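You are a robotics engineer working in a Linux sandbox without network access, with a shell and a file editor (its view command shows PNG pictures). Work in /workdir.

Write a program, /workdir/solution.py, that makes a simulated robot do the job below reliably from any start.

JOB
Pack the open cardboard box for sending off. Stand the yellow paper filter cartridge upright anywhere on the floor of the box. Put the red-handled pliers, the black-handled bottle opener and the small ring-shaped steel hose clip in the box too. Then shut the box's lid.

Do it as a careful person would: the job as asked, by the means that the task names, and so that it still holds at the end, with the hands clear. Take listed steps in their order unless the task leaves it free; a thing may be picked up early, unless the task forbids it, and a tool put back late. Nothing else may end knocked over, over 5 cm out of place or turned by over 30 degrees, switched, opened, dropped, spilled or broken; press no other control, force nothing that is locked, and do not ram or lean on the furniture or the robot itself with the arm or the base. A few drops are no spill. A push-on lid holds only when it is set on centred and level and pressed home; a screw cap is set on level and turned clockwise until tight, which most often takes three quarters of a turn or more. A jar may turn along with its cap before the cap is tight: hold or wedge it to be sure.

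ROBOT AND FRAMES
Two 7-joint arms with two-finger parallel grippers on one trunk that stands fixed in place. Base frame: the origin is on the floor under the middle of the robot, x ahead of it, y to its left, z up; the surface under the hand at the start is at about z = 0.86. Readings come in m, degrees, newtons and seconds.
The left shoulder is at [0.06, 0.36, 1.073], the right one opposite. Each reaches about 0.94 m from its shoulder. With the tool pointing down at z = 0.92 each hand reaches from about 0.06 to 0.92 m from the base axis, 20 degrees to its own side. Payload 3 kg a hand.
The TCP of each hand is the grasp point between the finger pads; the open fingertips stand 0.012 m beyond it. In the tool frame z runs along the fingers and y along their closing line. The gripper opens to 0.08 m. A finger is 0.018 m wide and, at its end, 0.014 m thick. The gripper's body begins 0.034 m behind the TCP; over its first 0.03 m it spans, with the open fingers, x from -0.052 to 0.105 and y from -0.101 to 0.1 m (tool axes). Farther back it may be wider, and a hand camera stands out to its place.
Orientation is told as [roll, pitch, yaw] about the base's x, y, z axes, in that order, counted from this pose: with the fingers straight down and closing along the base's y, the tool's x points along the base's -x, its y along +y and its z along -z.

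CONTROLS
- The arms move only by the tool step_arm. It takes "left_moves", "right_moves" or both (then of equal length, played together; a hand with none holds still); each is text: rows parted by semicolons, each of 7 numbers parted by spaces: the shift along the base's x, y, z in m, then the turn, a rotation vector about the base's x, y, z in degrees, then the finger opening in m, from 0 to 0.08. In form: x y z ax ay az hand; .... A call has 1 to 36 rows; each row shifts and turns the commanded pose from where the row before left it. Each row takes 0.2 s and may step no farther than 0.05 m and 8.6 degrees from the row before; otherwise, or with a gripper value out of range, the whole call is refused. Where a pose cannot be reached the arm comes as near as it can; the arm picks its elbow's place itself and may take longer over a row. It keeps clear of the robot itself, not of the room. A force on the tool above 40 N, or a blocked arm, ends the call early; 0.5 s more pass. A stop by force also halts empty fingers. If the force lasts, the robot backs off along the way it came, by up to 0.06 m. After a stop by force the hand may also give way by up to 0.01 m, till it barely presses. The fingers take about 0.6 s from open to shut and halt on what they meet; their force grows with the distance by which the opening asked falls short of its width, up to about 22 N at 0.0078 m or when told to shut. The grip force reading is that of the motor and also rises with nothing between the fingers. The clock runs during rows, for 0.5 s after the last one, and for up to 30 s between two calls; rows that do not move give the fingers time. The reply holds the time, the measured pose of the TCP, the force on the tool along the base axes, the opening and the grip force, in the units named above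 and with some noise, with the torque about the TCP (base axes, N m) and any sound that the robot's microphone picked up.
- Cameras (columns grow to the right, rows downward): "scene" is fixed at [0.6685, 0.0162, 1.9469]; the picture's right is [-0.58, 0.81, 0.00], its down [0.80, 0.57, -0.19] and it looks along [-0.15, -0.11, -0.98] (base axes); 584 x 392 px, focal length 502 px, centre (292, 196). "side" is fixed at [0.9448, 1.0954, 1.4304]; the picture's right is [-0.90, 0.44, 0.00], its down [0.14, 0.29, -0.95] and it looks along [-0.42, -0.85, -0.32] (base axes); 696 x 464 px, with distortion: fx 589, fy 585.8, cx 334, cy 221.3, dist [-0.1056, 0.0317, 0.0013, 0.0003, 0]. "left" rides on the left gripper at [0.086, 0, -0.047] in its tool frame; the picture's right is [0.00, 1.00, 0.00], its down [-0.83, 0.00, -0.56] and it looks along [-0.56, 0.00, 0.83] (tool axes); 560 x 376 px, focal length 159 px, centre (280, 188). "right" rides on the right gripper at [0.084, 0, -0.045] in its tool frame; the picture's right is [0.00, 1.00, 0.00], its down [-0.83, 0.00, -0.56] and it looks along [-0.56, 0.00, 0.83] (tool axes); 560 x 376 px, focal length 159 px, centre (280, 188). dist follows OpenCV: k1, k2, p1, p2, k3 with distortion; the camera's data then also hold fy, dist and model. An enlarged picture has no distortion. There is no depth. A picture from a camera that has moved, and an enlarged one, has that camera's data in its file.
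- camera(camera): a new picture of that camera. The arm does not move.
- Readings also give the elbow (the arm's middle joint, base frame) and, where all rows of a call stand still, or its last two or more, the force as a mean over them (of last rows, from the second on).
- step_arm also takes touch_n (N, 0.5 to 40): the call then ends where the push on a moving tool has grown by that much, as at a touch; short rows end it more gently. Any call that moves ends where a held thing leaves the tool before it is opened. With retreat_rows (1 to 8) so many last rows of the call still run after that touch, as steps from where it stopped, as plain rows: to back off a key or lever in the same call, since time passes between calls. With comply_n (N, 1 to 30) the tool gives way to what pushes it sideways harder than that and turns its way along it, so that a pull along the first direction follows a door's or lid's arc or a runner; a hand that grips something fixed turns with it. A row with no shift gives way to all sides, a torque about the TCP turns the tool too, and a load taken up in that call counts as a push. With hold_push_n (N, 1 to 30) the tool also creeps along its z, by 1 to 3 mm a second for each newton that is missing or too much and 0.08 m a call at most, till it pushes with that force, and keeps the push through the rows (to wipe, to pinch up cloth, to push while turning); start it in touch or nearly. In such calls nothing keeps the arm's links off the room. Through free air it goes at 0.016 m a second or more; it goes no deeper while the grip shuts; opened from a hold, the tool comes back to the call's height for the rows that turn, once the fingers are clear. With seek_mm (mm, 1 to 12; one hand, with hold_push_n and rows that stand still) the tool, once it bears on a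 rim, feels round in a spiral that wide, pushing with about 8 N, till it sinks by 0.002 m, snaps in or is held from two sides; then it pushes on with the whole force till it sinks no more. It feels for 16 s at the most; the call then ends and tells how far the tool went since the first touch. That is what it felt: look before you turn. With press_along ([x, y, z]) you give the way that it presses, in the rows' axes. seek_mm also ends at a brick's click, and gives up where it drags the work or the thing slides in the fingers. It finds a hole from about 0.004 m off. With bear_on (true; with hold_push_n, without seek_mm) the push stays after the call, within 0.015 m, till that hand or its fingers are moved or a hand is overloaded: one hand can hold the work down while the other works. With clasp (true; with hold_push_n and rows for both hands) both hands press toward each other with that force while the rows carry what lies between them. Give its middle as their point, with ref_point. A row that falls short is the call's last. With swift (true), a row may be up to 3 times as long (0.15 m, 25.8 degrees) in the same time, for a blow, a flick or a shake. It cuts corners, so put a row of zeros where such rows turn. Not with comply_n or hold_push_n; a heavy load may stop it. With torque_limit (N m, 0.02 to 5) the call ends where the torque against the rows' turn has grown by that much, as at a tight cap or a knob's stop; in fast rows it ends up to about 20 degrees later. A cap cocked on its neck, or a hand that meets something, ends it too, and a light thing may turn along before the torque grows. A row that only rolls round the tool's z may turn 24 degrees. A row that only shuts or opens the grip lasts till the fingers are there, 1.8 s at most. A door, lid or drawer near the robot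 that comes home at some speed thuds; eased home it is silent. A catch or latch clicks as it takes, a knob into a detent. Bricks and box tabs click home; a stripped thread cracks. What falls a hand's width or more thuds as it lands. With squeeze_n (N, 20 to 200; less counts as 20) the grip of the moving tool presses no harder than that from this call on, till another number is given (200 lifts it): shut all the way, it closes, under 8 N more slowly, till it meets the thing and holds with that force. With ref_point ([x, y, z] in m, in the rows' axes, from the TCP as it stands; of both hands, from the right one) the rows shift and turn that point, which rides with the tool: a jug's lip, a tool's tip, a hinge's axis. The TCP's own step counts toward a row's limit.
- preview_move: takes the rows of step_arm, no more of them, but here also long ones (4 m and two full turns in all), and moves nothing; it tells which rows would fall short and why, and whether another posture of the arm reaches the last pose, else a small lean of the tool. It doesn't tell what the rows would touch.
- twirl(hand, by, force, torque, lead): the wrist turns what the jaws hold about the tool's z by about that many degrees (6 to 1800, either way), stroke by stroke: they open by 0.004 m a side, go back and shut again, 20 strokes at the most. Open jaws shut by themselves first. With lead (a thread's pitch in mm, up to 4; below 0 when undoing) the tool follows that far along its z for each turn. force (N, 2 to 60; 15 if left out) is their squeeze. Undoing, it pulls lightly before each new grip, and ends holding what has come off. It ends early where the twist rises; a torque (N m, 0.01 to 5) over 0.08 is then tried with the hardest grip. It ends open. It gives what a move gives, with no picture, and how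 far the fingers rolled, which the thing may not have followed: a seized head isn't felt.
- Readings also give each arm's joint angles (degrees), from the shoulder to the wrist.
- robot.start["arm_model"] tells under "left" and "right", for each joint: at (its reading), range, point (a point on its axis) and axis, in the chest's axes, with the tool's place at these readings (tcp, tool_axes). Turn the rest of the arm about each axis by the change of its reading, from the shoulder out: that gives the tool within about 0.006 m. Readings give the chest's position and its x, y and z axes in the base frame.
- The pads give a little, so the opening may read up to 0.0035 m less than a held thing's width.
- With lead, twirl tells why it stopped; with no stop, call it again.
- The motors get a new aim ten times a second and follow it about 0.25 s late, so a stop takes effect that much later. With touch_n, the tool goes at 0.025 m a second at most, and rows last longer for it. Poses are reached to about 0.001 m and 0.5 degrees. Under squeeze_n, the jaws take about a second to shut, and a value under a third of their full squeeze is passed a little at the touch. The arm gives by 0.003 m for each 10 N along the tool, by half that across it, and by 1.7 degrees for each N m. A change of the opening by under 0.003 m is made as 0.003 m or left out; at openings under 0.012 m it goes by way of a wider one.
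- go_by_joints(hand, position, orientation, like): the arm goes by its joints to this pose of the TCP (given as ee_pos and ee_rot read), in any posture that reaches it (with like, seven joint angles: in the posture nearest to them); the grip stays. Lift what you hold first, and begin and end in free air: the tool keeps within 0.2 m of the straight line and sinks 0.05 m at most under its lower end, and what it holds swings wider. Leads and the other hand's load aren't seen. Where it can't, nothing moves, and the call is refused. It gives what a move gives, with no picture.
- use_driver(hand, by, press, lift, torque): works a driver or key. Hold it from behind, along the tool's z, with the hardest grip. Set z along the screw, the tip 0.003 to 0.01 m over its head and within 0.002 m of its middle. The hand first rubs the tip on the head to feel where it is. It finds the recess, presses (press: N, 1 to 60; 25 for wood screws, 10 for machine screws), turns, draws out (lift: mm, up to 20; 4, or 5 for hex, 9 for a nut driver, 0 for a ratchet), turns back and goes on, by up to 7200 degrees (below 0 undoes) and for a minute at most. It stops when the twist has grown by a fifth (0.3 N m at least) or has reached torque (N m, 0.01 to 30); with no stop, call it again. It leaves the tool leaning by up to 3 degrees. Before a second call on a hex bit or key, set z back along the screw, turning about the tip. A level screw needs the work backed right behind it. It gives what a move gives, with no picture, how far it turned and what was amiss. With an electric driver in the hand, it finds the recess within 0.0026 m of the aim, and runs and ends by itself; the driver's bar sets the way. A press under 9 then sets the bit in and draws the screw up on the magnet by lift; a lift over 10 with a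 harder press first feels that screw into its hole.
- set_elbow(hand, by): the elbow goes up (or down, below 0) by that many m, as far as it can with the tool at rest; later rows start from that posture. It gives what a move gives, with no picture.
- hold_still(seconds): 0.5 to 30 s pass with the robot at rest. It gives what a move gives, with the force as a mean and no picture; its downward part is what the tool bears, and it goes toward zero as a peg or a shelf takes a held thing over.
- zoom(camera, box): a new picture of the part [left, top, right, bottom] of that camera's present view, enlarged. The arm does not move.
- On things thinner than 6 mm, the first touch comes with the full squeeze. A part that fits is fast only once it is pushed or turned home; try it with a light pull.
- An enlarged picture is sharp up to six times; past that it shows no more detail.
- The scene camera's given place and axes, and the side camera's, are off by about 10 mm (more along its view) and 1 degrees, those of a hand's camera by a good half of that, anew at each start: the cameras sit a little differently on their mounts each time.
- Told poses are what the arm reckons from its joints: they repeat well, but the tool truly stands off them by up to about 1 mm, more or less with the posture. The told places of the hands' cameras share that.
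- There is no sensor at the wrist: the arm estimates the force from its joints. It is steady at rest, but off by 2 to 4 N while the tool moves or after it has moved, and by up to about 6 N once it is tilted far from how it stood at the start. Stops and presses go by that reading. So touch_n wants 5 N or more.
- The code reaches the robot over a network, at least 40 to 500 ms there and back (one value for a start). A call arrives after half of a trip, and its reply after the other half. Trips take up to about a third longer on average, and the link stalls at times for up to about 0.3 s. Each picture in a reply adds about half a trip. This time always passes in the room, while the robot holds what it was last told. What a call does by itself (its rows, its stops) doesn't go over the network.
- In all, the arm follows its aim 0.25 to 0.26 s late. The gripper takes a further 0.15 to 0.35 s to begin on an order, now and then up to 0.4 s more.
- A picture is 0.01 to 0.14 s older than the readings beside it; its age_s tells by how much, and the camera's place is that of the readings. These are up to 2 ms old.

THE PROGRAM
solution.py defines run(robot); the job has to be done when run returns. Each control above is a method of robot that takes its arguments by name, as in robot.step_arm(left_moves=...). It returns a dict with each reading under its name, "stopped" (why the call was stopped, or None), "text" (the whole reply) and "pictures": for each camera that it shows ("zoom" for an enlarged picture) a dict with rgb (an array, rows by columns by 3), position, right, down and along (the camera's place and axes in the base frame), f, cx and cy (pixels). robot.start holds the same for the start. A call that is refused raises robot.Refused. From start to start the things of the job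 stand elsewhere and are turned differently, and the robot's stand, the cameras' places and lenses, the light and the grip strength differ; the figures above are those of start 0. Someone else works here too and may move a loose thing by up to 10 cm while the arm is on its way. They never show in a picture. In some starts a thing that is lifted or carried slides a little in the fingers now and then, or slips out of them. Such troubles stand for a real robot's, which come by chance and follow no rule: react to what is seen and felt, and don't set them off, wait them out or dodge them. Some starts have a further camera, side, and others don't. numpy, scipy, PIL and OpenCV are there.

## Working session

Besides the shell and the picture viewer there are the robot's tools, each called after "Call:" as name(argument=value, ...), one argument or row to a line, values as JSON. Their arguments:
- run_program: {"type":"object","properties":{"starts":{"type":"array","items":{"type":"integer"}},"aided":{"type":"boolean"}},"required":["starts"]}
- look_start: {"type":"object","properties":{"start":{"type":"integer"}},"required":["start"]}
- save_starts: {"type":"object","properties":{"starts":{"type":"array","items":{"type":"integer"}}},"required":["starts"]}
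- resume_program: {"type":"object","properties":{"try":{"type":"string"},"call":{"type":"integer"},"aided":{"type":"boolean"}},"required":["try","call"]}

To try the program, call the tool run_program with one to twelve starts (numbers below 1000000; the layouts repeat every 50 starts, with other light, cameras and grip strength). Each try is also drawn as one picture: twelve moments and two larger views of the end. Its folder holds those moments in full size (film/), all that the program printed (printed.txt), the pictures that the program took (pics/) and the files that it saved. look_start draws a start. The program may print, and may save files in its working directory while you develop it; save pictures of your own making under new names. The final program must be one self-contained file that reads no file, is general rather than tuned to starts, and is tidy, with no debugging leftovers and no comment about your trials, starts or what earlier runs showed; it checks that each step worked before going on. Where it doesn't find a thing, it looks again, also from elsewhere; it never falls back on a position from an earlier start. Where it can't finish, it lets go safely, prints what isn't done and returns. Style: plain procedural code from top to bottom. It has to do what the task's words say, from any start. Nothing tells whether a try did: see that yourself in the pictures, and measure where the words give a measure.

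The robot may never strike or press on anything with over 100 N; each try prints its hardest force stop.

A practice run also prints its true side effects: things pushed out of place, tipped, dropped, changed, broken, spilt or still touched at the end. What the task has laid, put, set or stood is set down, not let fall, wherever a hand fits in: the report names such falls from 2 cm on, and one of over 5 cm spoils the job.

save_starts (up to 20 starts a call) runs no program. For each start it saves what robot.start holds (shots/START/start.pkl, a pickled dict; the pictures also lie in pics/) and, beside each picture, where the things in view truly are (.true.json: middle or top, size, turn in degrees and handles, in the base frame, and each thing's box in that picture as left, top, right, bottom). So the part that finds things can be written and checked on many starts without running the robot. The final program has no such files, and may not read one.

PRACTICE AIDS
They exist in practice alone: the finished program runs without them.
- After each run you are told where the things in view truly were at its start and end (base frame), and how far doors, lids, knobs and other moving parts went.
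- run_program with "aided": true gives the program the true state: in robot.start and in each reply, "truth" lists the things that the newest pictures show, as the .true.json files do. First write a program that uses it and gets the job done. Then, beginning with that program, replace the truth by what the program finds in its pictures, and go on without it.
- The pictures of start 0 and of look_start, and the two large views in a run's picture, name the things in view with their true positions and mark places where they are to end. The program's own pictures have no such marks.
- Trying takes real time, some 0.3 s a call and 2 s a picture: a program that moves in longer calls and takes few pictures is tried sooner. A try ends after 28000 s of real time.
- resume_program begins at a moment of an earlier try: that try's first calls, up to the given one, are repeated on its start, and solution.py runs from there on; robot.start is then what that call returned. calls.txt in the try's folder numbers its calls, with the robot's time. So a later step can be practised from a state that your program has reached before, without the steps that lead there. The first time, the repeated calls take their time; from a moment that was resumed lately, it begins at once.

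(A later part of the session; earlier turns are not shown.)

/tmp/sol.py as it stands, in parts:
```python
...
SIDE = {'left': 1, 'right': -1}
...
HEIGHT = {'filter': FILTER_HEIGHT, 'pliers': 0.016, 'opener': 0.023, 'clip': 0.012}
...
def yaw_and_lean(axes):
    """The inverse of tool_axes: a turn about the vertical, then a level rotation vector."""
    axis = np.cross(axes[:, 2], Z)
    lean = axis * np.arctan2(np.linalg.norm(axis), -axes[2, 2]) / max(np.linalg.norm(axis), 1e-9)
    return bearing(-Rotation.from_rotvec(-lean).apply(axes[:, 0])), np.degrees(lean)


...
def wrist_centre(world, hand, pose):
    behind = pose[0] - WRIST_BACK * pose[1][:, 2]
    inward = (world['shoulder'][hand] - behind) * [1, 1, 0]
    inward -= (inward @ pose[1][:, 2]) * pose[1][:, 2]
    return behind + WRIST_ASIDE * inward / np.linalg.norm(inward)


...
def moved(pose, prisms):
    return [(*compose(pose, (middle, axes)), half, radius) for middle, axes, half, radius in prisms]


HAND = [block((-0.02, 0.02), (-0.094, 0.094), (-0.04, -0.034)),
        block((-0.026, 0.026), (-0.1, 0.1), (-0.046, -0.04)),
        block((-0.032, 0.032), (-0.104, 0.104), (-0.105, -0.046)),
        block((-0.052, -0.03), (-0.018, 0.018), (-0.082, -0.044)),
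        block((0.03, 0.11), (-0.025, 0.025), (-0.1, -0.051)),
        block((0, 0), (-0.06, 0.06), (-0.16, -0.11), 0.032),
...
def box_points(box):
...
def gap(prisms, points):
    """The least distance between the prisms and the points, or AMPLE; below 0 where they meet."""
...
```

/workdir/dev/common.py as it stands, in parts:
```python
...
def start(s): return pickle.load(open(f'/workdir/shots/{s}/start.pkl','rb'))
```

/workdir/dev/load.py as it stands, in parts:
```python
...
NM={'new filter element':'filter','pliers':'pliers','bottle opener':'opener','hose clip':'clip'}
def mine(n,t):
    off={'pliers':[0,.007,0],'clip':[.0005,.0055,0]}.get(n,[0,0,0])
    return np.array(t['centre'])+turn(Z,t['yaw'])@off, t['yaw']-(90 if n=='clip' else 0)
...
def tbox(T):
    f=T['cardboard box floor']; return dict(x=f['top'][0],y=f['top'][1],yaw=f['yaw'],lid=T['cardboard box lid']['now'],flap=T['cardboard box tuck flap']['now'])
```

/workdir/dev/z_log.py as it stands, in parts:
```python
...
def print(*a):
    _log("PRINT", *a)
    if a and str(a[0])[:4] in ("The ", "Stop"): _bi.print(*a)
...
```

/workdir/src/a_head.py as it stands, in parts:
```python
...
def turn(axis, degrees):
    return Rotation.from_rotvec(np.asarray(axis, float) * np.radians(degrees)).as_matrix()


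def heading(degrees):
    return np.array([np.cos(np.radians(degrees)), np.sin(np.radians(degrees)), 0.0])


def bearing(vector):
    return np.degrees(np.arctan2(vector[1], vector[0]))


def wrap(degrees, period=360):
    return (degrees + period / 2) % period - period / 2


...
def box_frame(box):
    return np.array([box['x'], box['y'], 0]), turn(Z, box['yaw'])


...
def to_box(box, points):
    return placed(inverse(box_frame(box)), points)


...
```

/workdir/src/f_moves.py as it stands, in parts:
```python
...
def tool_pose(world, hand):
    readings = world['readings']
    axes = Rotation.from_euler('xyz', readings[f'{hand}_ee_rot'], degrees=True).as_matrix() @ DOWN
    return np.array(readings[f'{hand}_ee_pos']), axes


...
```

```bash
cd /workdir && cat > dev/slides.py <<'E'
exec(open('/workdir/dev/load.py').read())
DOWN=np.diag([-1.,1,-1])
for run in sys.argv[1:]:
    D=pickle.load(open(f'/workdir/runs/{run}/rec.pkl','rb')); last={}
    for c,r in D['track']:
        for h in ('left','right'):
            if r[h+'_grasp_force']<8 or r[h+'_opening']<.01: last.pop(h,None); continue
            R=Rotation.from_euler('xyz',r[h+'_ee_rot'],degrees=True).as_matrix()@DOWN; P=np.array(r[h+'_ee_pos'])
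            ts=[(np.linalg.norm(np.array(t['centre'])-P),t) for t in r.get('truth') or [] if t['name'] in NM]
            if not ts or min(ts,key=lambda a:a[0])[0]>.06: continue
            t=min(ts,key=lambda a:a[0])[1]; q=R.T@(np.array(t['centre'])-P)*1e3
            if h in last and np.abs(q-last[h][0]).max()>3.2: print(run,NM[t['name']],'calls',last[h][1],c,'tool-frame',last[h][0],'->',q,'tilt',last[h][2],t['tilt'],'z %.3f->%.3f'%(last[h][3],P[2]),'op',r[h+'_opening'],'F',r[h+'_grasp_force'])
            last[h]=(q,c,t['tilt'],P[2])
E
python3 dev/slides.py 012_start{0,1,2,3,4,5,6,7,8,9,10,11}; sed -n 26,36p runs/012_start6/log.txt | cut -c1-220; sed -n 166,176p runs/012_start0/log.txt | cut -c1-200; grep -B1 -A4 "left the tool" runs/012_start*/log.txt | grep -v STOPPED | grep -v heard | cut -c1-130 | sed 's/runs.012_start//;s/.log.txt//' | grep -v "^--"
```

```text
012_start0 filter calls 118 120 tool-frame [-9.  -0.2 18.8] -> [-11.3   0.2  26.1] tilt 0 1 z 0.970->1.009 op 0.043 F 21.6
012_start9 opener calls 367 369 tool-frame [10.9 -0.1  5.7] -> [ 0.9 -0.3  5.4] tilt 0 5 z 0.948->0.995 op 0.0177 F 23.8
[127 176s] on_bench pliers 0.87 err [3.3 1.4] 0 tilt 1
[129 178s] approach pliers right direct True cost 1.0 lean 0 open 0.080
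[134 186s]   held pliers off [ 4 -1 -1] yaw -0 tilt 1 op 0.0485 z 0.946
[137 189s] refine_box box 0.966 lid 132.6 flap 62 err [-0.6  0. ] 0.2 true lid 130.1 flap 59.0 front -0.0 at 0.631 -0.296 -104.0
[139 191s]   held pliers off [ 4  0 -1] yaw 0 tilt 6 op 0.0485 z 0.965
[141 194s]   held pliers off [4 0 0] yaw 0 tilt 6 op 0.0485 z 0.907
[143 196s] STOPPED stopped in row 5 (right hand): the force on the tool passed its limit at 40 N (the readings are from after the stop); the commanded pose is now the me
[146 199s] release f[60 21 25]/-123/t0 p[-2 -7  8]/-28/t1 lid 130.9 flap 59.0 front 0.0
[149 202s] refine_box box 0.970 lid 132.6 flap 62 err [-0.2  0.4] 0.4 true lid 130.9 flap 59.0 front 0.0 at 0.631 -0.296 -104.0
[149 202s] in_box filter 1.00 err [ 0.7 -0.3] -0 tilt 0
[149 202s] in_box pliers 0.93 err [ 0.  -0.2] 0 tilt 1
[767 1003s]   held pliers off [ 4 14  0] yaw -0 tilt 179 op 0.0485 z 0.946
[769 1009s]   held pliers off [ 4 15 -1] yaw -0 tilt 173 op 0.0485 z 0.995
[770 1009s] refine_box box 0.970 lid 129.5 flap 61 err [-0.2 -0.5] 0.4 true lid 130.2 flap 59.0 front 0.0 at 0.551 -0.223 -143.0
[772 1011s]   held pliers off [ 4 15 -1] yaw -1 tilt 173 op 0.0485 z 0.965
[774 1014s]   held pliers off [ 4 15 -1] yaw -1 tilt 173 op 0.0485 z 0.908
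[776 1016s]   held pliers off [ 4 15 -1] yaw -1 tilt 174 op 0.0485 z 0.895
[777 1016s] STOPPED stopped in row 1 (right hand): the force on the tool passed its limit at 40 N (the readings are from after the stop); the commanded pose is now the me
[779 1018s] release f[62 22 25]/88/t0 p[10  4  8]/-29/t179 lid 130.6 flap 59.0 front 0.0
[782 1021s] refine_box box 0.962 lid 129.5 flap 61 err [-0.5 -0.4] 0.4 true lid 130.6 flap 59.0 front 0.0 at 0.551 -0.223 -143.0
[782 1021s] in_box filter 1.00 err [-0.4  0.4] 0 tilt 0
[782 1021s] in_box pliers 0.92 err [-1.6 15. ] -0 tilt 179
0-[313 450s] PRINT the box is not as it was last seen
0-[319 458s]   held pliers off [ -2   5 -24] yaw -4 tilt 1 op 0.0378 z 0.900
0-[319 458s] PRINT the pliers slipped out of the fingers
0-[344 476s] refine_box box 0.963 lid 130.5 flap 61 err [ 0.  -0.5] 0.5 true lid 130.1 flap 59.0 front -0.0 
0-[350 489s] refine_box box 0.970 lid 129.5 flap 61 err [-0.2  0.6] 0.2 true lid 130.1 flap 59.0 front -0.0 
0-[360 503s] approach pliers left direct True cost 1.2 lean 0 open 0.080
0-[365 510s]   held pliers off [ -2  -1 -51] yaw -1 tilt 1 op 0.0 z 0.927
0-[365 510s] PRINT the pliers slipped out of the fingers
0-[370 514s] on_bench pliers 0.83 err [0.9 0.8] 0 tilt 1
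0-[373 519s] on_bench pliers 0.88 err [ 1.7 -1.6] 0 tilt 1
0-[387 539s]   held pliers off [-3 -1 -1] yaw -0 tilt 7 op 0.0477 z 0.946
0-[389 540s]   held pliers off [ -3  -9 -42] yaw 8 tilt 5 op 0.038 z 0.922
0-[389 540s] PRINT the pliers slipped out of the fingers
0-[414 558s] refine_box box 0.964 lid 131.3 flap 61 err [-0.  -0.9] 0.5 true lid 130.1 flap 59.0 front -0.0 
0-[420 571s] refine_box box 0.971 lid 129.6 flap 61 err [-0.5  0.5] 0.1 true lid 130.1 flap 59.0 front -0.0 
0-[730 952s] approach pliers left direct True cost 1.2 lean 0 open 0.080
0-[735 959s]   held pliers off [ -1   1 -68] yaw 3 tilt 1 op 0.0 z 0.944
0-[735 959s] PRINT the pliers slipped out of the fingers
0-[740 963s] on_bench pliers 0.84 err [0.9 1.2] -0 tilt 1
0-[743 968s] on_bench pliers 0.89 err [ 2.2 -1.2] -0 tilt 1
0-[745 969s] approach pliers left direct True cost 1.2 lean 0 open 0.080
0-[752 978s]   held pliers off [ -16  -35 -105] yaw 15 tilt 179 op 0.0199 z 0.982
0-[752 978s] PRINT the pliers slipped out of the fingers
0-[755 981s] on_bench pliers 0.92 err [-12.   -9.2] 0 tilt 179
0-[760 994s] on_bench pliers 0.84 err [-14.2  -6.4] 0 tilt 179
10-[144 260s] approach clip right direct True cost 1.0 lean 0 open 0.079
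10-[151 271s]   held clip off [  -3   -3 -107] yaw 0 tilt 0 op 0.0 z 0.982
10-[151 271s] PRINT the clip slipped out of the fingers
10-[154 275s] on_bench clip 0.83 err [-1.3  0.6] 7 tilt 0
2-[155 270s] approach opener left direct False cost 3.1 lean 0 open 0.055
2-[162 281s]   held opener off [ -2  -1 -76] yaw -0 tilt 14 op 0.0 z 0.954
2-[162 281s] PRINT the opener slipped out of the fingers
2-[165 284s] on_bench opener 0.66 err [-3.   0.7] 1 tilt 18
6-[57 87s] approach filter right direct True cost 0.2 lean 0 open 0.078
6-[64 98s]   held filter off [ 27  29 -88] yaw 0 tilt 0 op 0.0085 z 0.992
6-[64 98s] PRINT the filter slipped out of the fingers
6-[67 100s] on_bench filter 0.76 err [-1.  -0.2] 0 tilt 0
6-[70 104s] on_bench filter 0.92 err [-0.3  1. ] 0 tilt 0
6-[163 218s] approach opener left direct False cost 3.1 lean 0 open 0.055
6-[170 227s]   held opener off [ -11   34 -102] yaw 1 tilt 8 op 0.0 z 0.981
6-[170 227s] PRINT the opener slipped out of the fingers
6-[173 230s] on_bench opener 0.65 err [-2.7 -2.9] -1 tilt 0
7-[65 108s] refine_box box 0.966 lid 129.4 flap 59 err [-1.4  0.3] -0.2 true lid 130.1 flap 59.0 front 0.0 a
7-[69 113s]   held filter off [ -2   0 -22] yaw 0 tilt 0 op 0.0243 z 0.928
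7-[69 113s] PRINT the filter slipped out of the fingers
7-[74 118s] on_bench filter 0.00 err [-0.1  1.1] 0 tilt 0
7-[77 121s] refine_box box 0.940 lid 129.4 flap 59 err [-1.   0.5] -0.5 true lid 130.1 flap 59.0 front -0.0 
7-[148 229s] approach opener left direct False cost 2.9 lean 0 open 0.055
7-[153 236s]   held opener off [  0   2 -71] yaw 0 tilt 4 op 0.0 z 0.948
7-[153 236s] PRINT the opener slipped out of the fingers
7-[158 242s] on_bench opener 0.78 err [-1.8 -0. ] 1 tilt 0
7-[168 255s] on_bench opener 0.82 err [-1.3  1.7] -1 tilt 0
7-[227 350s] approach clip left direct False cost 2.2 lean 0 open 0.079
7-[232 358s]   held clip off [ -4   4 -63] yaw 0 tilt 0 op 0.0127 z 0.938
7-[232 358s] PRINT the clip slipped out of the fingers
7-[237 362s] on_bench clip 0.82 err [-0.3 -0.6] 8 tilt 0
7-[247 377s] on_bench clip 0.85 err [1.5 0.6] -2 tilt 0
9-[92 143s] approach filter right direct True cost 0.4 lean 25 open 0.078
9-[99 154s]   held filter off [ -61  -21 -232] yaw 0 tilt 90 op 0.0 z 1.140
9-[99 154s] PRINT the filter slipped out of the fingers
9-[102 157s] on_bench filter 0.97 L err [-2.4  0.1] -0 tilt 90
```

```bash
cd /workdir && cat > dev/t_rim.py <<'E'
exec(open('/workdir/dev/load.py').read())
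for f in ('d_room','e_plans','f_moves'): exec(open(f'/workdir/src/{f}.py').read())
for run in sys.argv[1:]:
    D=pickle.load(open(f'/workdir/runs/{run}/rec.pkl','rb')); T={}; tr=D['track']
    for i,(c,r) in enumerate(tr):
        for t in r.get('truth') or []: T[NM.get(t['name'],t['name'])+(' floor' if 'top' in t else '')]=t
        for h in ('left','right'):
            P,R=tool_pose(dict(readings=r),h)
            if P[2]<.9 and r[h+'_grasp_force']>10 and i+1<len(tr) and tr[i+1][1][h+'_grasp_force']<10 and 'cardboard box floor' in T:
                b=tbox(T); q=to_box(b,P)
                if abs(q[0])>.1 or abs(q[1])>.07: continue
                n=min(HEIGHT,key=lambda n:np.linalg.norm(np.array(T[n]['centre'])-P))
                pts=box_points(b); lb=to_box(b,pts); front=pts[lb[:,1]<-.069].T; back=pts[lb[:,1]>.068].T
                H=moved((P,R),HAND); Rb=box_frame(b)[1].T
                F=Rb@(np.array(r[h+'_contact_force'])-tr[i-1][1][h+'_contact_force'])
                yl=yaw_and_lean(Rb@R)
                print(run[4:],c,n[:4],h[0],(q-[0,0,.862])*1e3,'yaw %.0f'%yl[0],yl[1][:2],'front',np.array([gap([p],front) for p in H[:3]])*1e3,'back',np.array([gap([p],back) for p in H[:5]])*1e3,'F',F,(r['stopped'] or '')[48:58],'lid',T['cardboard box lid']['now'])
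E
python3 dev/t_rim.py 012_start{0,1,2,3,4,5,6,7,8,9,10,11}
```

```text
start0 776 plie r [  3.1 -11.7  33.2] yaw 152 [ 5.  -2.3] front [ 3.7  9.4 15.1] back [ 3.4  2.   3.3 30.  30. ] F [ 9.3 -5.1 18.5]  lid 130.5
start0 801 open r [-53.6 -22.3  33.1] yaw 161 [ 4.8 -1.5] front [ 5.9 11.7 17.3] back [ 8.3  7.1  7.3 30.  30. ] F [-0.   0.8 -0.4]  lid 130.6
start0 828 clip l [-23.4  17.8  34.3] yaw -63 [24.8 13. ] front [13.4  5.5  4.3] back [12.9 14.3 16.5 30.  25.8] F [0.9 0.2 0.3]  lid 130.6
start1 128 plie r [ -0.5 -10.5  33.1] yaw -149 [4.7 2.7] front [ 3.1  8.8 14.5] back [ 3.3  1.6  2.9 30.  20.6] F [ 5.  -4.5 14.7]  lid 130.5
start1 153 open r [ 51.  -21.4  33.4] yaw -163 [4.2 1.1] front [ 6.9 12.8 18.7] back [ 6.5  5.5  5.7 30.  30. ] F [-1.1  0.6 -2.3]  lid 130.8
start1 178 clip r [28.1 11.6 31.7] yaw 109 [0.4 0. ] front [30.  28.5 27.3] back [ 9.7  7.2  6.  11.6 30. ] F [ 0.3 -0.6 -0.9]  lid 130.8
start2 135 plie r [ -2.5 -11.6  33.5] yaw 31 [4.6 2.8] front [ 3.6  9.2 14.9] back [ 4.4  2.8  3.4 30.  30. ] F [ 1.4 -0.3 -0.1]  lid 130.5
start2 186 open r [ 54.1 -20.   32.8] yaw 19 [4.7 1.6] front [ 5.3 11.2 15.8] back [ 6.6  5.6  6.  30.  30. ] F [ 0.6  0.5 -0.5]  lid 131.9
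start2 211 clip r [26.1 17.7 34.5] yaw -108 [26.6 -8.8] front [24.4 16.1  9.2] back [24.3 25.7 28.4 30.  27.1] F [-0.5 -0.5  0.7]  lid 131.9
start3 135 plie r [  1.7 -10.9  33.3] yaw -30 [ 4.8 -2.8] front [ 3.2  8.9 14.5] back [ 3.6  2.1  3.2 30.  22. ] F [ 1.  -1.5  0. ]  lid 130.3
start3 202 open r [-51.  -22.5  32.9] yaw 162 [ 4.4 -1.7] front [ 5.9 11.8 17.5] back [ 7.7  6.4  6.5 30.  30. ] F [-1.2  0.3 -0.2]  lid 130.6
start3 227 clip r [-29.3  20.7  34.8] yaw -67 [25.7 11.2] front [21.4 13.3  6.7] back [15.6 17.3 19.6 30.  23.4] F [ 1.4 -0.5 -2.6]  lid 130.6
start4 102 plie l [ -0.  -11.   33.4] yaw 31 [4.5 3.1] front [ 3.3  8.9 14.5] back [ 3.8  2.   2.9 30.  30. ] F [-0.4 -0.5  3.6]  lid 130.2
start4 131 open l [ 48.2 -20.5  32.3] yaw 16 [4.8 1.1] front [ 5.3 11.1 17. ] back [ 5.9  4.9  5.2 30.  30. ] F [ 0.8 -0.1 -0.6]  lid 130.3
start4 274 clip r [24.5 17.6 35.1] yaw -117 [ 25.  -13.1] front [13.9  6.   5.3] back [13.7 15.1 17.3 30.  26.3] F [ 0.1  1.2 -0.1]  lid 130.3
start5 142 plie r [  0.5 -11.8  32.6] yaw 151 [ 4.5 -2.6] front [ 3.3  8.9 14.6] back [ 2.7  1.6  1.8 30.  30. ] F [ 0.9  0.5 -1.9]  lid 130.2
start5 167 open r [-49.4 -23.1  33.6] yaw 164 [ 4.5 -1.4] front [ 6.9 12.7 18.5] back [ 8.3  7.2  7.5 30.  30. ] F [-0.7  0.   1.6]  lid 130.4
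start5 192 clip r [-20.4  15.7  35. ] yaw -76 [27.1  7.1] front [27.6 19.3 12.6] back [30.  30.  30.  30.  27.3] F [ 2.3 -1.6 -1.2]  lid 130.4
start6 143 plie r [  0.1 -10.5  33.4] yaw 151 [ 4.7 -2.1] front [ 4.3 10.  15.8] back [ 2.3  1.3  2.8 30.  30. ] F [-1.   3.5  1.5] tool passe lid 130.7
start6 194 open r [-52.2 -24.1  33.4] yaw 163 [ 4. -1.] front [ 7.4 13.3 19.2] back [ 8.3  7.2  7.5 30.  30. ] F [ 0.6 -0.   0.4]  lid 130.9
start6 219 clip r [-28.5  11.9  31.4] yaw 110 [-0.3 -0. ] front [30.  26.8 24.6] back [ 8.   5.6  4.1 10.4 30. ] F [-0.4  0.2  1.1]  lid 130.9
start7 128 plie r [ -2.8 -10.5  33.5] yaw 31 [4.7 2.6] front [ 3.6  9.2 14.9] back [ 3.6  2.   3.2 30.  30. ] F [-0.1 -0.8  0.2]  lid 130.2
start7 207 open r [ 53.8 -19.4  32.8] yaw 19 [4.6 1.6] front [ 5.3 11.2 15.8] back [ 5.8  4.4  4.7 30.  30. ] F [ 0.  -0.5 -1. ]  lid 130.4
start7 286 clip r [26.8 14.4 31.7] yaw 76 [-0.2  0.1] front [30. 30. 30.] back [13.9 11.1  9.9  9.  30. ] F [ 1.1  0.7 -0.3]  lid 130.4
start9 319 plie r [ -1.2 -10.8  33.2] yaw 32 [4.6 2.5] front [ 3.5  9.1 14.9] back [ 4.   2.2  2.8 30.  30. ] F [-13.9   0.8  21.9]  lid 130.5
start10 102 plie l [  4.1 -10.7  32.9] yaw 151 [ 4.8 -2.7] front [ 3.1  8.7 14.4] back [ 2.6  1.   2.6 30.  30. ] F [ 0.5 -0.5 -0.5]  lid 130.1
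start10 131 open l [-51.7 -20.1  32.9] yaw 162 [ 4.5 -1.5] front [ 5.7 11.5 17.3] back [ 5.8  4.7  4.7 30.  30. ] F [ 0.6 -0.6 -0.2]  lid 130.2
start10 173 clip r [-23.6  21.   34.1] yaw -66 [25.1 11.4] front [20.1 11.9  5.6] back [13.5 15.1 17.3 30.  21.6] F [ 0.6 -0.2  0.9]  lid 130.2
start11 105 plie l [  2.4 -10.9  33.1] yaw 30 [4.9 2.6] front [ 3.1  8.7 14.4] back [ 3.3  1.9  3.1 30.  30. ] F [ 1.1  0.4 -0.1]  lid 130.1
start11 134 open l [ 47.5 -20.3  33.5] yaw 16 [4.9 1.3] front [ 6.2 12.  17.8] back [ 6.9  5.9  6.1 30.  30. ] F [-0.8 -0.1  0.4]  lid 130.4
start11 165 clip l [20.9 18.5 34.3] yaw -106 [26.8 -7.7] front [28.  19.5 12.6] back [26.3 27.5 30.  30.  24.4] F [ 0.3 -1.4  1.5]  lid 130.4
```

```bash
cd /workdir && cat > dev/carries.py <<'E'
exec(open('/workdir/dev/load.py').read())
DOWN=np.diag([-1.,1,-1])
for run in sys.argv[1:]:
    D=pickle.load(open(f'/workdir/runs/{run}/rec.pkl','rb')); cur={}; out=[]
    for c,r in D['track']:
        for h in ('left','right'):
            P=np.array(r[h+'_ee_pos']); R=Rotation.from_euler('xyz',r[h+'_ee_rot'],degrees=True).as_matrix()@DOWN
            if r[h+'_grasp_force']>8 and r[h+'_opening']>.01:
                ts=[(np.linalg.norm(np.array(t['centre'])-P),t) for t in r.get('truth') or [] if t['name'] in NM]
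                if ts and min(ts,key=lambda a:a[0])[0]<.06:
                    t=min(ts,key=lambda a:a[0])[1]; cur.setdefault(h,[]).append((NM[t['name']],r[h+'_opening'],t['tilt'],R.T@(mine(NM[t['name']],t)[0]-P),R,t))
            elif h in cur:
                L=cur.pop(h)
                if len(L)>2 and L[0][0] in ('pliers','opener'):
                    t=L[0][5]; x=-(L[0][4]@L[0][3])@heading(t['yaw'])
                    out.append('%s x%+.0f w%s t%s'%(L[0][0][0],x*1e3,'/'.join('%.1f'%(l[1]*1e3) for l in (L[0],L[1],L[2],L[-1])),'/'.join(str(l[2]) for l in L[:3])))
    print(run[4:],' | '.join(out[:6]))
E
python3 dev/carries.py 012_start{0,1,2,3,4,5,6,7,8,9,10,11}; head -c 1500 runs/012_start9/calls.txt | tail -5 | cut -c1-200
```

```text
start0 p x+7 w47.9/47.9/47.5/47.5 t1/1/13 | p x+7 w47.9/47.9/47.5/47.5 t1/1/16 | p x+7 w47.9/47.9/47.9/47.7 t1/1/7 | p x+7 w47.9/47.9/47.9/47.9 t1/1/6 | p x+7 w47.9/47.9/47.7/47.7 t1/1/10 | p x+7 w47.9/47.9/47.9/47.7 t1/1/6
start1 p x+2 w48.3/48.3/48.3/48.3 t1/1/1 | p x+7 w47.6/47.6/47.6/47.6 t1/1/6 | o x-14 w19.6/19.6/19.6/19.6 t1/1/4
start2 p x+7 w47.8/47.8/47.8/47.8 t1/2/1 | p x+1 w48.5/48.4/48.4/48.4 t1/3/4 | o x-10 w19.2/19.2/19.2/19.2 t18/18/13
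start3 p x+1 w48.4/48.4/48.5/48.5 t1/1/1 | p x+8 w47.7/47.7/47.6/47.6 t1/1/7 | o x-14 w19.6/19.6/19.6/19.6 t0/0/0 | o x-11 w19.2/19.2/19.2/19.2 t3/3/7
start4 p x+1 w48.4/48.4/48.4/48.4 t1/1/5 | o x-13 w19.6/19.6/19.6/19.6 t0/0/4
start5 p x+8 w47.9/47.9/47.9/47.9 t1/1/1 | p x+3 w48.5/48.5/48.5/48.5 t1/1/6 | o x-12 w19.5/19.5/19.5/19.5 t0/0/5
start6 p x+2 w48.5/48.5/48.5/48.5 t1/1/1 | p x+1 w48.5/48.5/48.5/48.5 t1/1/6 | o x-13 w19.2/19.2/19.2/19.2 t0/0/5
start7 p x+1 w48.4/48.4/48.4/48.4 t1/1/1 | p x+1 w48.5/48.5/48.6/48.6 t1/1/6 | o x-13 w19.5/19.5/19.5/19.5 t1/1/1 | o x-12 w19.5/19.5/19.3/19.3 t1/1/4
start8 
start9 p x+2 w48.5/48.5/48.5/48.5 t1/1/1 | p x+2 w48.5/48.1/48.1/48.1 t1/5/10 | o x-11 w19.4/19.4/19.4/19.4 t1/1/1 | o x-12 w19.4/19.4/17.7/17.3 t0/0/5
start10 p x+0 w48.4/48.4/48.4/48.4 t1/2/6 | o x-12 w19.5/19.5/19.5/19.5 t2/1/3
start11 p x+2 w48.2/48.2/48.2/48.2 t1/1/6 | o x-11 w19.4/19.4/19.4/19.4 t0/1/6
78 116.2 s preview_move
79 118.0 s step_arm
80 119.6 s step_arm
81 119.9 s preview_move
82 121.7 s step_ar
```

```bash
cd /workdir && cat > dev/t_bias.py <<'E'
exec(open('/workdir/dev/load.py').read())
import collections
rows=collections.defaultdict(list)
for s in range(12):
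    D=pickle.load(open(f'/workdir/runs/012_start{s}/rec.pkl','rb')); seen=set()
    for r in D['rec']:
        if r['fn']=='on_bench' and r['out']['score']>.6 and r['args'][0] in r['truth']:
            n=r['args'][0]; t=r['truth'][n]; c,y=mine(n,t); pic=r['args'][1][0]
            if t['tilt']>45 or np.linalg.norm((r['out']['at']-c)[:2])>.015: continue
            Rt=turn(Z,y).T; e=Rt@(r['out']['at']-c)*1e3; cam=Rt@(pic['position']-c)*1e3
            key=(n,tuple(np.round(cam/10)))
            if key in seen: continue
            seen.add(key); rows[n].append((s,*cam,*e[:2],wrap(r['out']['yaw']-y),r['out']['score'],t['tilt']))
for n in ('pliers','opener'):
    print(n); A=np.array(rows[n]); A=A[A[:,3]<200]; A=A[np.argsort(A[:,1])]
    for a in A: print('s%d cam %4.0f %4.0f %4.0f err %4.1f %4.1f %4.1f sc %.2f tilt %d'%tuple(a))
    A=np.array(rows[n]); A=A[A[:,3]>200]; print('far',A[:,4:7].mean(0),A[:,4:7].std(0), np.polyfit(A[:,1]/A[:,3],A[:,4],1), np.polyfit(A[:,2]/A[:,3],A[:,5],1))
E
python3 dev/t_bias.py
```

```text
pliers
s1 cam  -84   -3  124 err  1.4 -0.2  0.1 sc 0.91 tilt 1
s2 cam  -82    0  124 err  2.1  1.1 -0.4 sc 0.93 tilt 1
s5 cam  -81    5  118 err  3.9  1.6  0.2 sc 0.92 tilt 1
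s0 cam  -80    5  127 err  2.0  1.4  0.3 sc 0.89 tilt 1
s3 cam  -78    4  115 err  2.5  0.3 -0.8 sc 0.91 tilt 1
s0 cam  -75    3  127 err  2.0  0.4  0.4 sc 0.89 tilt 1
s6 cam   78   -2  116 err -3.6  0.5  0.5 sc 0.87 tilt 1
s5 cam   79   -4  114 err -1.8  0.2 -0.0 sc 0.92 tilt 1
s11 cam   84   10  125 err -3.5  1.7 -0.1 sc 0.92 tilt 1
s9 cam   84   -1  120 err -3.7 -0.5 -0.3 sc 0.92 tilt 1
s10 cam   85   -2  125 err -4.4  1.1  0.0 sc 0.91 tilt 1
s7 cam   87   -1  126 err -4.6  0.2 -0.5 sc 0.88 tilt 1
s4 cam   88    0  122 err -3.7  0.5 -0.1 sc 0.91 tilt 1
s6 cam   89    3  129 err -3.0  1.6  0.3 sc 0.86 tilt 1
s9 cam   89   -2  123 err -2.7  0.2  0.0 sc 0.89 tilt 1
s8 cam   92   -2  117 err -3.3 -0.1  0.3 sc 0.92 tilt 1
s2 cam   94   -3  128 err -3.2 -0.1 -0.5 sc 0.90 tilt 1
s3 cam   95    2  132 err -4.1  1.0 -0.1 sc 0.91 tilt 1
s7 cam   97    4  130 err -2.9  0.6  0.0 sc 0.92 tilt 1
s1 cam   97    3  127 err -3.2  1.1 -0.4 sc 0.93 tilt 1
far [-0.4  1.1 -0.1] [0.8 0.6 0.3] [-2.8 -0.5] [-1.   1.1]
opener
s3 cam -105  -13  130 err -1.0 -0.8  0.0 sc 0.71 tilt 0
s6 cam  -95   -1  127 err  0.5 -3.9  3.4 sc 0.76 tilt 0
s3 cam  -90   51  130 err -1.4 -3.3  4.2 sc 0.76 tilt 0
s5 cam   58   -4  112 err  1.3 -1.5 -0.6 sc 0.64 tilt 0
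s6 cam   63   -6  116 err  0.9 -0.8 -1.5 sc 0.70 tilt 0
s3 cam   67   -5  114 err  1.1 -1.4 -0.0 sc 0.70 tilt 0
s10 cam   68   -1  121 err  0.0  3.6 -3.8 sc 0.79 tilt 0
s4 cam   70   -1  119 err  0.6  0.3 -0.3 sc 0.78 tilt 0
s9 cam   70   -0  118 err  1.7  2.7 -3.5 sc 0.74 tilt 0
s11 cam   71    9  123 err  1.6  1.0 -0.0 sc 0.82 tilt 0
s7 cam   73   -4  123 err  1.4 -1.3  0.2 sc 0.76 tilt 0
s2 cam   75    1  120 err  1.4  1.0 -1.5 sc 0.81 tilt 0
s2 cam   76   -1  126 err  2.0  1.5  0.2 sc 0.81 tilt 18
s9 cam   76   -7  121 err  1.7 -0.7 -1.1 sc 0.79 tilt 0
s7 cam   78    2  125 err  1.0  1.6 -2.3 sc 0.81 tilt 0
s0 cam   78    1  135 err -0.1 -0.5 -0.1 sc 0.78 tilt 0
far [ 0.8 -0.5  0.5] [1.5 1.8 1.6] [3.3 0.8] [ 1.4 -0.5]
```

```bash
cd /workdir && cat > dev/t_fp.py <<'E'
exec(open('/workdir/dev/load.py').read())
import collections
fp=collections.defaultdict(list); tp=collections.defaultdict(list)
for run in sys.argv[1:]:
    D=pickle.load(open(f'/workdir/runs/{run}/rec.pkl','rb'))
    for r in D['rec']:
        if r['fn'] in('on_bench','in_box') and r['out']['score']>0 and r['args'][0] in r['truth']:
            n=r['args'][0]; t=r['truth'][n]; c,y=mine(n,t); ok=np.linalg.norm((r['out']['at']-c)[:2])<.016
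            (tp if ok else fp)[r['fn'],n].append((round(r['out']['score'],2),run[9:],r['call'],tuple(np.round(r['out']['at'][:2],2).tolist())))
for k in sorted(set(fp)|set(tp)):
    seen=set(); F=[]
    for f in sorted(fp[k],reverse=True):
        if (f[1],f[3]) not in seen: seen.add((f[1],f[3])); F.append(f)
    print(k,'FP',len(fp[k]),[(float(f[0]),)+f[1:] for f in F[:4]]); print('    TP',len(tp[k]),[(float(f[0]),)+f[1:3] for f in sorted(tp[k])[:6]])
E
python3 dev/t_fp.py 012_start{0,1,2,3,4,5,6,7,8,9,10,11}; for s in 4 7 11; do echo == $s; grep PRINT runs/012_start$s/log.txt | cut -c1-90 | awk '{k=$4$5$6$7$8; if(k!=p)print; p=k}' | head -12; done
```

```text
('in_box', 'clip') FP 56 [(0.31, '2', 671, (0.62, -0.17)), (0.26, '10', 571, (0.6, -0.1)), (0.26, '0', 838, (0.52, -0.19)), (0.25, '3', 1820, (0.52, -0.27))]
    TP 66 [(0.22, '10', 1704), (0.23, '10', 434), (0.24, '10', 845), (0.25, '10', 708), (0.39, '11', 291), (0.4, '11', 173)]
('in_box', 'filter') FP 0 []
    TP 100 [(0.92, '10', 2037), (0.94, '10', 543), (0.95, '10', 294), (0.95, '10', 1228), (0.96, '10', 817), (0.96, '10', 1091)]
('in_box', 'opener') FP 0 []
    TP 47 [(0.6, '4', 139), (0.61, '4', 280), (0.64, '7', 292), (0.65, '7', 653), (0.65, '7', 790), (0.65, '7', 1823)]
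('in_box', 'pliers') FP 0 []
    TP 58 [(0.68, '7', 292), (0.68, '7', 653), (0.68, '7', 790), (0.68, '7', 1823), (0.73, '6', 225), (0.77, '0', 838)]
('on_bench', 'clip') FP 983 [(0.43, '2', 46, (0.62, 0.17)), (0.38, '10', 1974, (0.82, -0.01)), (0.37, '7', 1596, (0.8, 0.09)), (0.36, '7', 924, (0.8, 0.12))]
    TP 33 [(0.55, '3', 46), (0.76, '4', 144), (0.78, '11', 147), (0.81, '1', 162), (0.81, '2', 195), (0.81, '3', 211)]
('on_bench', 'filter') FP 0 []
    TP 53 [(0.57, '9', 193), (0.58, '3', 46), (0.58, '9', 164), (0.59, '9', 138), (0.59, '9', 151), (0.59, '9', 203)]
('on_bench', 'opener') FP 11 [(0.39, '9', 46, (0.71, 0.15)), (0.39, '0', 46, (0.72, 0.16)), (0.37, '5', 46, (0.75, 0.16)), (0.37, '3', 46, (0.81, 0.12))]
    TP 45 [(0.51, '1', 137), (0.51, '5', 46), (0.58, '6', 46), (0.59, '8', 46), (0.63, '1', 46), (0.64, '5', 151)]
('on_bench', 'pliers') FP 17 [(0.44, '8', 347, (0.58, 0.41)), (0.43, '8', 428, (0.59, 0.41)), (0.37, '8', 112, (0.56, 0.31)), (0.36, '8', 421, (0.56, 0.32))]
    TP 58 [(0.42, '8', 291), (0.42, '8', 407), (0.43, '8', 175), (0.44, '8', 129), (0.44, '8', 245), (0.44, '8', 361)]
== 4
[152 229s] PRINT the left arm cannot reach a pose
[392 526s] PRINT the clip was not found
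[1992 2340s] PRINT the left arm cannot reach a pose
[1995 2340s] PRINT no hand has room to move the filter
[1995 2340s] PRINT Stopped: too many attempts went wrong. Not packed: filter, pliers, open
== 7
[69 113s] PRINT the filter slipped out of the fingers
[153 236s] PRINT the opener slipped out of the fingers
[232 358s] PRINT the clip slipped out of the fingers
[404 597s] PRINT the clip was not found
[2047 2784s] PRINT Stopped: too many attempts went wrong. Not packed: filter, pliers, open
== 11
[285 395s] PRINT the clip was not found
[794 986s] PRINT the left arm cannot reach a pose
[800 999s] PRINT no hand has room to move the filter
[800 999s] PRINT Stopped: too many attempts went wrong. Not packed: pliers, opener, clip. 
```

```bash
cd /workdir && grep -h PREVIEW runs/012_start*/log.txt | cut -c1-330 | head -5; python3 - <<'E'
import pickle,numpy as np
for s,c0 in ((4,152),(11,794)):
    D=pickle.load(open(f'/workdir/runs/012_start{s}/rec.pkl','rb'))
    for c,r in D['track']:
        if c0-12<c<c0+8: print(s,c,r['left_ee_pos'],r['left_ee_rot'],r['right_ee_pos'],r['right_ee_rot'],r['right_elbow'])
E
sed -n 26,34p runs/012_start4/log.txt | cut -c1-150; sed -n 18,40p runs/012_start9/log.txt | cut -c1-120
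```

```text
[794 986s] PREVIEW left hand would fall short: row 26 (row 26: the arm would meet the other arm; short by 0.01 m and 1.0 degrees; no clear posture reaches the last pose from here; it does with the tool turned by [0.0, -14.0, -4.0] degrees about the base axes)
[795 986s] PREVIEW left hand would fall short: row 25, 26 (row 25: the arm would meet the other arm; short by 0.029 m and 4.0 degrees; no clear posture reaches the last pose from here; it does with the tool turned by [-10.0, 11.0, 0.0] degrees about the base axes)
[152 229s] PREVIEW left hand would fall short: row 14, 15, 16, 17, 18 (row 14: joint 1 at its end (1 is at the shoulder); short by 0.024 m and 1.0 degrees; another posture of the arm reaches the last pose)
[174 255s] PREVIEW left hand would fall short: row 14, 15, 16, 17, 18 (row 14: joint 1 at its end (1 is at the shoulder); short by 0.02 m and 1.0 degrees; another posture of the arm reaches the last pose)
[196 281s] PREVIEW left hand would fall short: row 14, 15, 16, 17, 18 (row 14: joint 1 at its end (1 is at the shoulder); short by 0.021 m and 0.0 degrees; another posture of the arm reaches the last pose)
4 141 [0.4001, 0.5586, 1.2493] [0.1, 0.0, 0.0] [0.3994, -0.5586, 1.2503] [0.1, -0.5, 0.3] [-0.0331, -0.36, 1.386]
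4 143 [0.6361, 0.1976, 0.9458] [0.1, 0.0, -1.2] [0.3992, -0.5589, 1.25] [0.1, -0.5, 0.3] [-0.0333, -0.3611, 1.386]
4 146 [0.6367, 0.199, 0.9446] [-0.3, 0.2, -0.2] [0.3993, -0.5589, 1.2499] [0.1, -0.5, 0.3] [-0.0333, -0.3611, 1.386]
4 148 [0.6355, 0.1984, 0.8755] [0.2, 0.0, -0.2] [0.3993, -0.5589, 1.2499] [0.1, -0.5, 0.3] [-0.0333, -0.3611, 1.386]
4 149 [0.6356, 0.1985, 0.8756] [0.2, 0.0, -0.2] [0.3993, -0.5589, 1.2499] [0.1, -0.5, 0.3] [-0.0333, -0.3611, 1.386]
4 151 [0.6372, 0.1997, 0.944] [-0.3, 0.2, 0.2] [0.3995, -0.5588, 1.2499] [0.1, -0.4, 0.3] [-0.0333, -0.3611, 1.386]
4 154 [0.6363, 0.1975, 0.9458] [0.1, -0.1, -0.2] [0.3993, -0.5589, 1.25] [0.1, -0.5, 0.3] [-0.0333, -0.3611, 1.386]
4 156 [0.6366, 0.1984, 0.9446] [0.1, -0.1, -0.2] [0.3993, -0.5589, 1.2499] [0.1, -0.5, 0.3] [-0.0333, -0.3611, 1.386]
4 158 [0.636, 0.1983, 0.8874] [-0.3, 0.1, -0.2] [0.3993, -0.5589, 1.2499] [0.1, -0.5, 0.3] [-0.0333, -0.3611, 1.386]
11 786 [0.4004, 0.5595, 1.2498] [-0.5, 0.2, -0.3] [0.4189, -0.2994, 1.2002] [-0.1, -0.6, 69.7] [0.0851, -0.0559, 1.1901]
11 793 [0.4003, 0.56, 1.2497] [-0.5, 0.2, -0.3] [0.4001, -0.5606, 1.25] [0.1, 0.5, 0.1] [0.2569, -0.167, 1.249]
11 797 [0.4005, 0.5594, 1.2498] [0.0, 0.0, 0.2] [0.4005, -0.5599, 1.2495] [0.0, 0.5, 0.3] [0.2558, -0.1661, 1.2481]
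11 799 [0.4003, 0.5594, 1.2498] [-0.1, 0.0, 0.2] [0.5563, -0.1151, 0.9761] [0.0, -0.2, -16.4] [0.087, -0.039, 1.128]
[125 186s] refine_box box 0.966 lid 131.9 flap 62 err [-0.9  0.5] 0.3 true lid 130.3 flap 58.9 front 0.1 at 0.539 -0.181 -73.0
[134 195s] release f[-61  20  25]/-119/t0 p[ 0 -9  8]/-148/t1 o[ 38 -29  15]/-159/t30 lid 130.3 flap 58.9 front 0.1
[139 207s] refine_box box 0.953 lid 131.9 flap 62 err [-0.1 -0.3] 0.4 true lid 130.3 flap 58.9 front 0.1 at 0.539 -0.181 -73.0
[139 207s] in_box filter 1.00 err [-0.1  0.1] -0 tilt 0
[139 207s] in_box pliers 0.88 err [-0.7 -0.5] -0 tilt 1
[139 207s] in_box opener 0.60 err [ 1.9 -1.3] -1 tilt 30
[144 220s] on_bench clip 0.76 err [-2.   0.6] -0 tilt 0
[146 222s] approach clip left direct True cost 0.9 lean 0 open 0.079
[152 229s] PREVIEW left hand would fall short: row 14, 15, 16, 17, 18 (row 14: joint 1 at its end (1 is at the shoulder); short by 0.024 m and 1.0 deg
[90 139s] on_bench filter 0.75 err [-0.4  1.4] -0 tilt 0
[92 143s] approach filter right direct True cost 0.4 lean 25 open 0.078
[99 154s] STOPPED stopped in row 11 (right hand): the held thing left the tool; the commanded pose is now the measured o
[99 154s] heard: thud
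[99 154s]   held filter off [ -61  -21 -232] yaw 0 tilt 90 op 0.0 z 1.140
[99 154s] PRINT the filter slipped out of the fingers
[102 157s] on_bench filter 0.97 L err [-2.4  0.1] -0 tilt 90
[112 170s] on_bench filter 0.97 L err [-1.7  0.4] -0 tilt 90
[114 172s] approach filter right direct False cost 4.4 lean 52 open 0.078
[127 193s] STOPPED stopped in row 5 (right hand): the force on the tool changed by as much as was asked; the commanded p
[130 196s] release  lid 130.1 flap 59.0 front 0.0
[133 203s] on_bench none
[138 214s] on_bench filter 0.59 err [ 0.5 -0.9] -0 tilt 180
[138 214s] PRINT what seemed to be the filter is something else
[141 216s] on_bench filter 0.65 err [ 1.  -1.2] -0 tilt 180
[146 229s] on_bench none
[151 240s] on_bench filter 0.59 err [ 1.  -0.3] -0 tilt 180
[151 240s] PRINT what seemed to be the filter is something else
[154 242s] on_bench filter 0.65 err [ 0.5 -1. ] -0 tilt 180
[159 256s] on_bench none
[164 268s] on_bench filter 0.58 err [ 1.1 -1.6] -0 tilt 180
[164 268s] PRINT what seemed to be the filter is something else
[167 270s] on_bench filter 0.68 err [0.7 0.3] -0 tilt 180
```

```bash
cd /workdir && cat > dev/t_elbow.py <<'E'
exec(open('/workdir/dev/load.py').read())
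for f in ('d_room','e_plans','f_moves'): exec(open(f'/workdir/src/{f}.py').read())
S=pickle.load(open(glob.glob('/workdir/shots/*/start.pkl')[0],'rb'))
print([ (np.round(r,0)) for r in S['arm_model']['left']['range']], S['arm_model']['left']['axis'][:3])
def swivel(r,h):
    sh=np.array([.06,.36*SIDE[h],1.073]); w=wrist_centre(dict(shoulder={h:sh}),h,tool_pose(dict(readings=r),h)); al=(w-sh)/np.linalg.norm(w-sh)
    ac=heading(bearing(al)-90); e=np.array(r[h+'_elbow'])-sh
    return np.degrees(np.arctan2(e@ac*SIDE[h],e@np.cross(ac,al)))
for run in sys.argv[1:]:
    D=pickle.load(open(f'/workdir/runs/{run}/rec.pkl','rb'))
    for h in SIDE:
        A=np.array([(c,swivel(r,h),r[h+'_joint angles'][0],r[h+'_joint angles'][1],r[h+'_joint angles'][2]) for c,r in D['track'] if c<300])
        print(run[4:],h,'swivel pct',np.percentile(A[:,1],[0,10,50,90,100]),'q1',A[:,2].min(),A[:,2].max(),'q3',A[:,4].min(),A[:,4].max(), 'worst at',A[np.abs(A[:,1]).argmax(),0])
D=pickle.load(open(f'/workdir/runs/012_start4/rec.pkl','rb'))
for c,r in D['track']:
    if c<152 and (c<30 or c%3==0): print(c,r['left_ee_pos'],r['left_ee_rot'][2],r['left_joint angles'],'%.0f'%swivel(r,'left'))
E
python3 dev/t_elbow.py 012_start{0,1,2,3,4,5,6,7,9,10,11}
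```

```text
[array([-164.,  164.]), array([-99.,  99.]), array([-164.,  164.]), array([  6., 174.]), array([-164.,  164.]), array([-33., 179.]), array([-209.,  119.])] [[0.0, 0.0, -1.0], [0.3774, 0.926, 0.0], [-0.0479, 0.0195, -0.9987]]
start0 left swivel pct [-15.8  -9.7  -7.2   0.4   0.8] q1 -18.2 35.2 q3 -13.4 22.3 worst at 257.0
start0 right swivel pct [-22.8 -22.8 -12.   -0.4   5.5] q1 -29.5 41.8 q3 -27.5 21.6 worst at 137.0
start1 left swivel pct [-11.3 -11.2  -4.9  -3.3   1.5] q1 -21.9 29.3 q3 -14.9 22.2 worst at 67.0
start1 right swivel pct [-30.1 -16.7  -1.6   1.2   9.5] q1 -2.6 38.3 q3 -39.2 11.7 worst at 267.0
start2 left swivel pct [-15.5  -8.   -4.9   3.7  23.5] q1 -45.8 24.1 q3 -10.8 46.3 worst at 294.0
start2 right swivel pct [-21.5 -19.   -8.3  -0.1   5.7] q1 -37.8 35.9 q3 -23.9 31.1 worst at 199.0
start3 left swivel pct [-15.   -9.1  -3.2   2.8  34.8] q1 -70.7 25.3 q3 -12.2 61.9 worst at 289.0
start3 right swivel pct [-16.8 -13.8  -8.8   0.1   7. ] q1 -14.4 38.7 q3 -21.4 19.7 worst at 243.0
start4 left swivel pct [-59.9 -54.2 -31.8   2.   33.6] q1 -20.7 154.8 q3 -126.6 25.1 worst at 136.0
start4 right swivel pct [-34.8 -10.7 -10.4  -0.5   6.1] q1 -13.8 56.6 q3 -36.4 16.4 worst at 288.0
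start5 left swivel pct [-13.4  -8.9  -3.6   4.9  24.2] q1 -55.6 25.9 q3 -12.0 47.3 worst at 275.0
start5 right swivel pct [-20.4 -12.3  -2.2   2.2  32.9] q1 -69.9 26.7 q3 -15.2 62.3 worst at 284.0
start6 left swivel pct [-16.2  -7.4  -2.1  -0.8   2.6] q1 -28.9 24.1 q3 -9.5 33.1 worst at 119.0
start6 right swivel pct [-20.3 -11.1  -3.4   3.   12.5] q1 -12.8 33.1 q3 -25.1 19.1 worst at 277.0
start7 left swivel pct [-15.3 -15.2  -5.7  -0.2   2.1] q1 -20.1 21.4 q3 -19.4 31.4 worst at 188.0
start7 right swivel pct [-25.  -15.1  -5.9  -1.1   4.7] q1 -22.5 31.1 q3 -16.0 32.6 worst at 274.0
start9 left swivel pct [-57.3 -55.3 -49.9  16.4  36.5] q1 -141.0 23.8 q3 -9.3 137.7 worst at 218.0
start9 right swivel pct [-27.6 -20.5  -3.9   1.4   2.9] q1 -32.9 32.5 q3 -17.2 40.7 worst at 253.0
start10 left swivel pct [-29.4 -29.1  -7.5   2.2   8.1] q1 -21.2 43.4 q3 -33.1 23.4 worst at 136.0
start10 right swivel pct [-22.5 -13.5  -7.6   1.4  20.4] q1 -37.3 21.4 q3 -18.4 47.9 worst at 299.0
start11 left swivel pct [-21.7 -20.7  -3.9  23.4  34.7] q1 -70.9 39.8 q3 -12.7 62.6 worst at 250.0
start11 right swivel pct [-13.3 -13.3 -12.9   1.4  13. ] q1 -38.2 25.6 q3 -17.4 40.5 worst at 158.0
2 [0.5115, 0.1906, 1.1993] 0.0 [10.0, -14.6, 9.4, 115.6, 2.4, 78.9, 18.6] 3
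4 [0.5492, 0.3806, 1.2699] -0.1 [1.6, -11.7, -3.6, 102.4, -0.6, 89.3, -2.0] -1
11 [0.5509, -0.0002, 1.2595] 0.0 [20.8, 11.7, 18.4, 76.2, -4.0, 92.9, 38.6] -5
18 [0.5994, 0.1401, 1.2094] -89.9 [7.4, 4.1, 15.4, 93.1, -1.0, 83.2, -67.0] -1
25 [0.3991, 0.559, 1.2499] -0.1 [-20.7, -29.3, -7.2, 121.2, -3.4, 88.0, -27.0] -5
27 [0.3992, 0.5585, 1.2497] -0.2 [-20.7, -29.2, -7.1, 121.2, -3.6, 88.1, -27.0] -5
48 [0.3995, 0.5586, 1.2495] -0.2 [-20.7, -29.2, -7.1, 121.2, -3.6, 88.1, -27.0] -5
51 [0.3993, 0.5588, 1.2495] -0.2 [-20.7, -29.2, -7.1, 121.2, -3.6, 88.1, -27.0] -5
54 [0.3997, 0.559, 1.2491] -0.2 [-20.7, -29.2, -7.1, 121.2, -3.6, 88.1, -27.0] -5
66 [0.5403, -0.1171, 1.006] -9.4 [30.8, 26.7, 16.7, 92.3, -8.3, 62.2, 40.3] -8
69 [0.542, -0.116, 0.9763] -9.0 [30.9, 28.5, 16.2, 94.1, -8.9, 58.6, 40.9] -9
78 [0.4, 0.5607, 1.2501] 0.0 [-5.5, -30.9, -18.4, 121.0, -9.3, 88.6, -21.2] -14
90 [0.4109, 0.307, 0.8768] -105.1 [31.1, -10.0, -25.1, 164.4, -9.8, 24.8, -89.8] -4
93 [0.4114, 0.308, 0.9464] -105.1 [28.3, -23.2, -21.9, 161.9, -13.3, 40.8, -87.0] -8
102 [0.5285, -0.1842, 0.8954] -41.6 [52.0, 41.6, -2.1, 83.1, -4.7, 56.5, 11.5] 1
105 [0.5269, -0.1842, 0.964] -41.6 [52.2, 36.1, -2.0, 82.1, -5.2, 62.3, 11.5] 1
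114 [0.5889, 0.4257, 0.9469] -108.3 [56.0, 16.2, -63.9, 128.7, 20.4, 45.9, -129.8] 16
117 [0.5899, 0.4282, 0.9471] -108.2 [55.5, 16.5, -63.7, 128.5, 20.6, 46.0, -130.1] 16
120 [0.5892, 0.4271, 0.8768] -108.2 [46.1, 25.4, -52.4, 129.3, 32.9, 39.0, -138.3] 22
129 [0.5336, -0.2329, 0.9077] -57.0 [75.4, 54.9, -36.5, 68.3, 27.1, 65.2, -16.7] 32
132 [0.5335, -0.2331, 0.8945] -57.1 [75.5, 55.5, -36.1, 69.2, 27.3, 63.2, -16.7] 32
138 [0.4001, 0.5587, 1.2492] 0.0 [47.4, -54.8, -45.5, 118.2, -36.9, 103.5, 7.2] -60
141 [0.4001, 0.5586, 1.2493] 0.0 [47.4, -54.7, -45.5, 118.2, -36.9, 103.4, 7.2] -60
```

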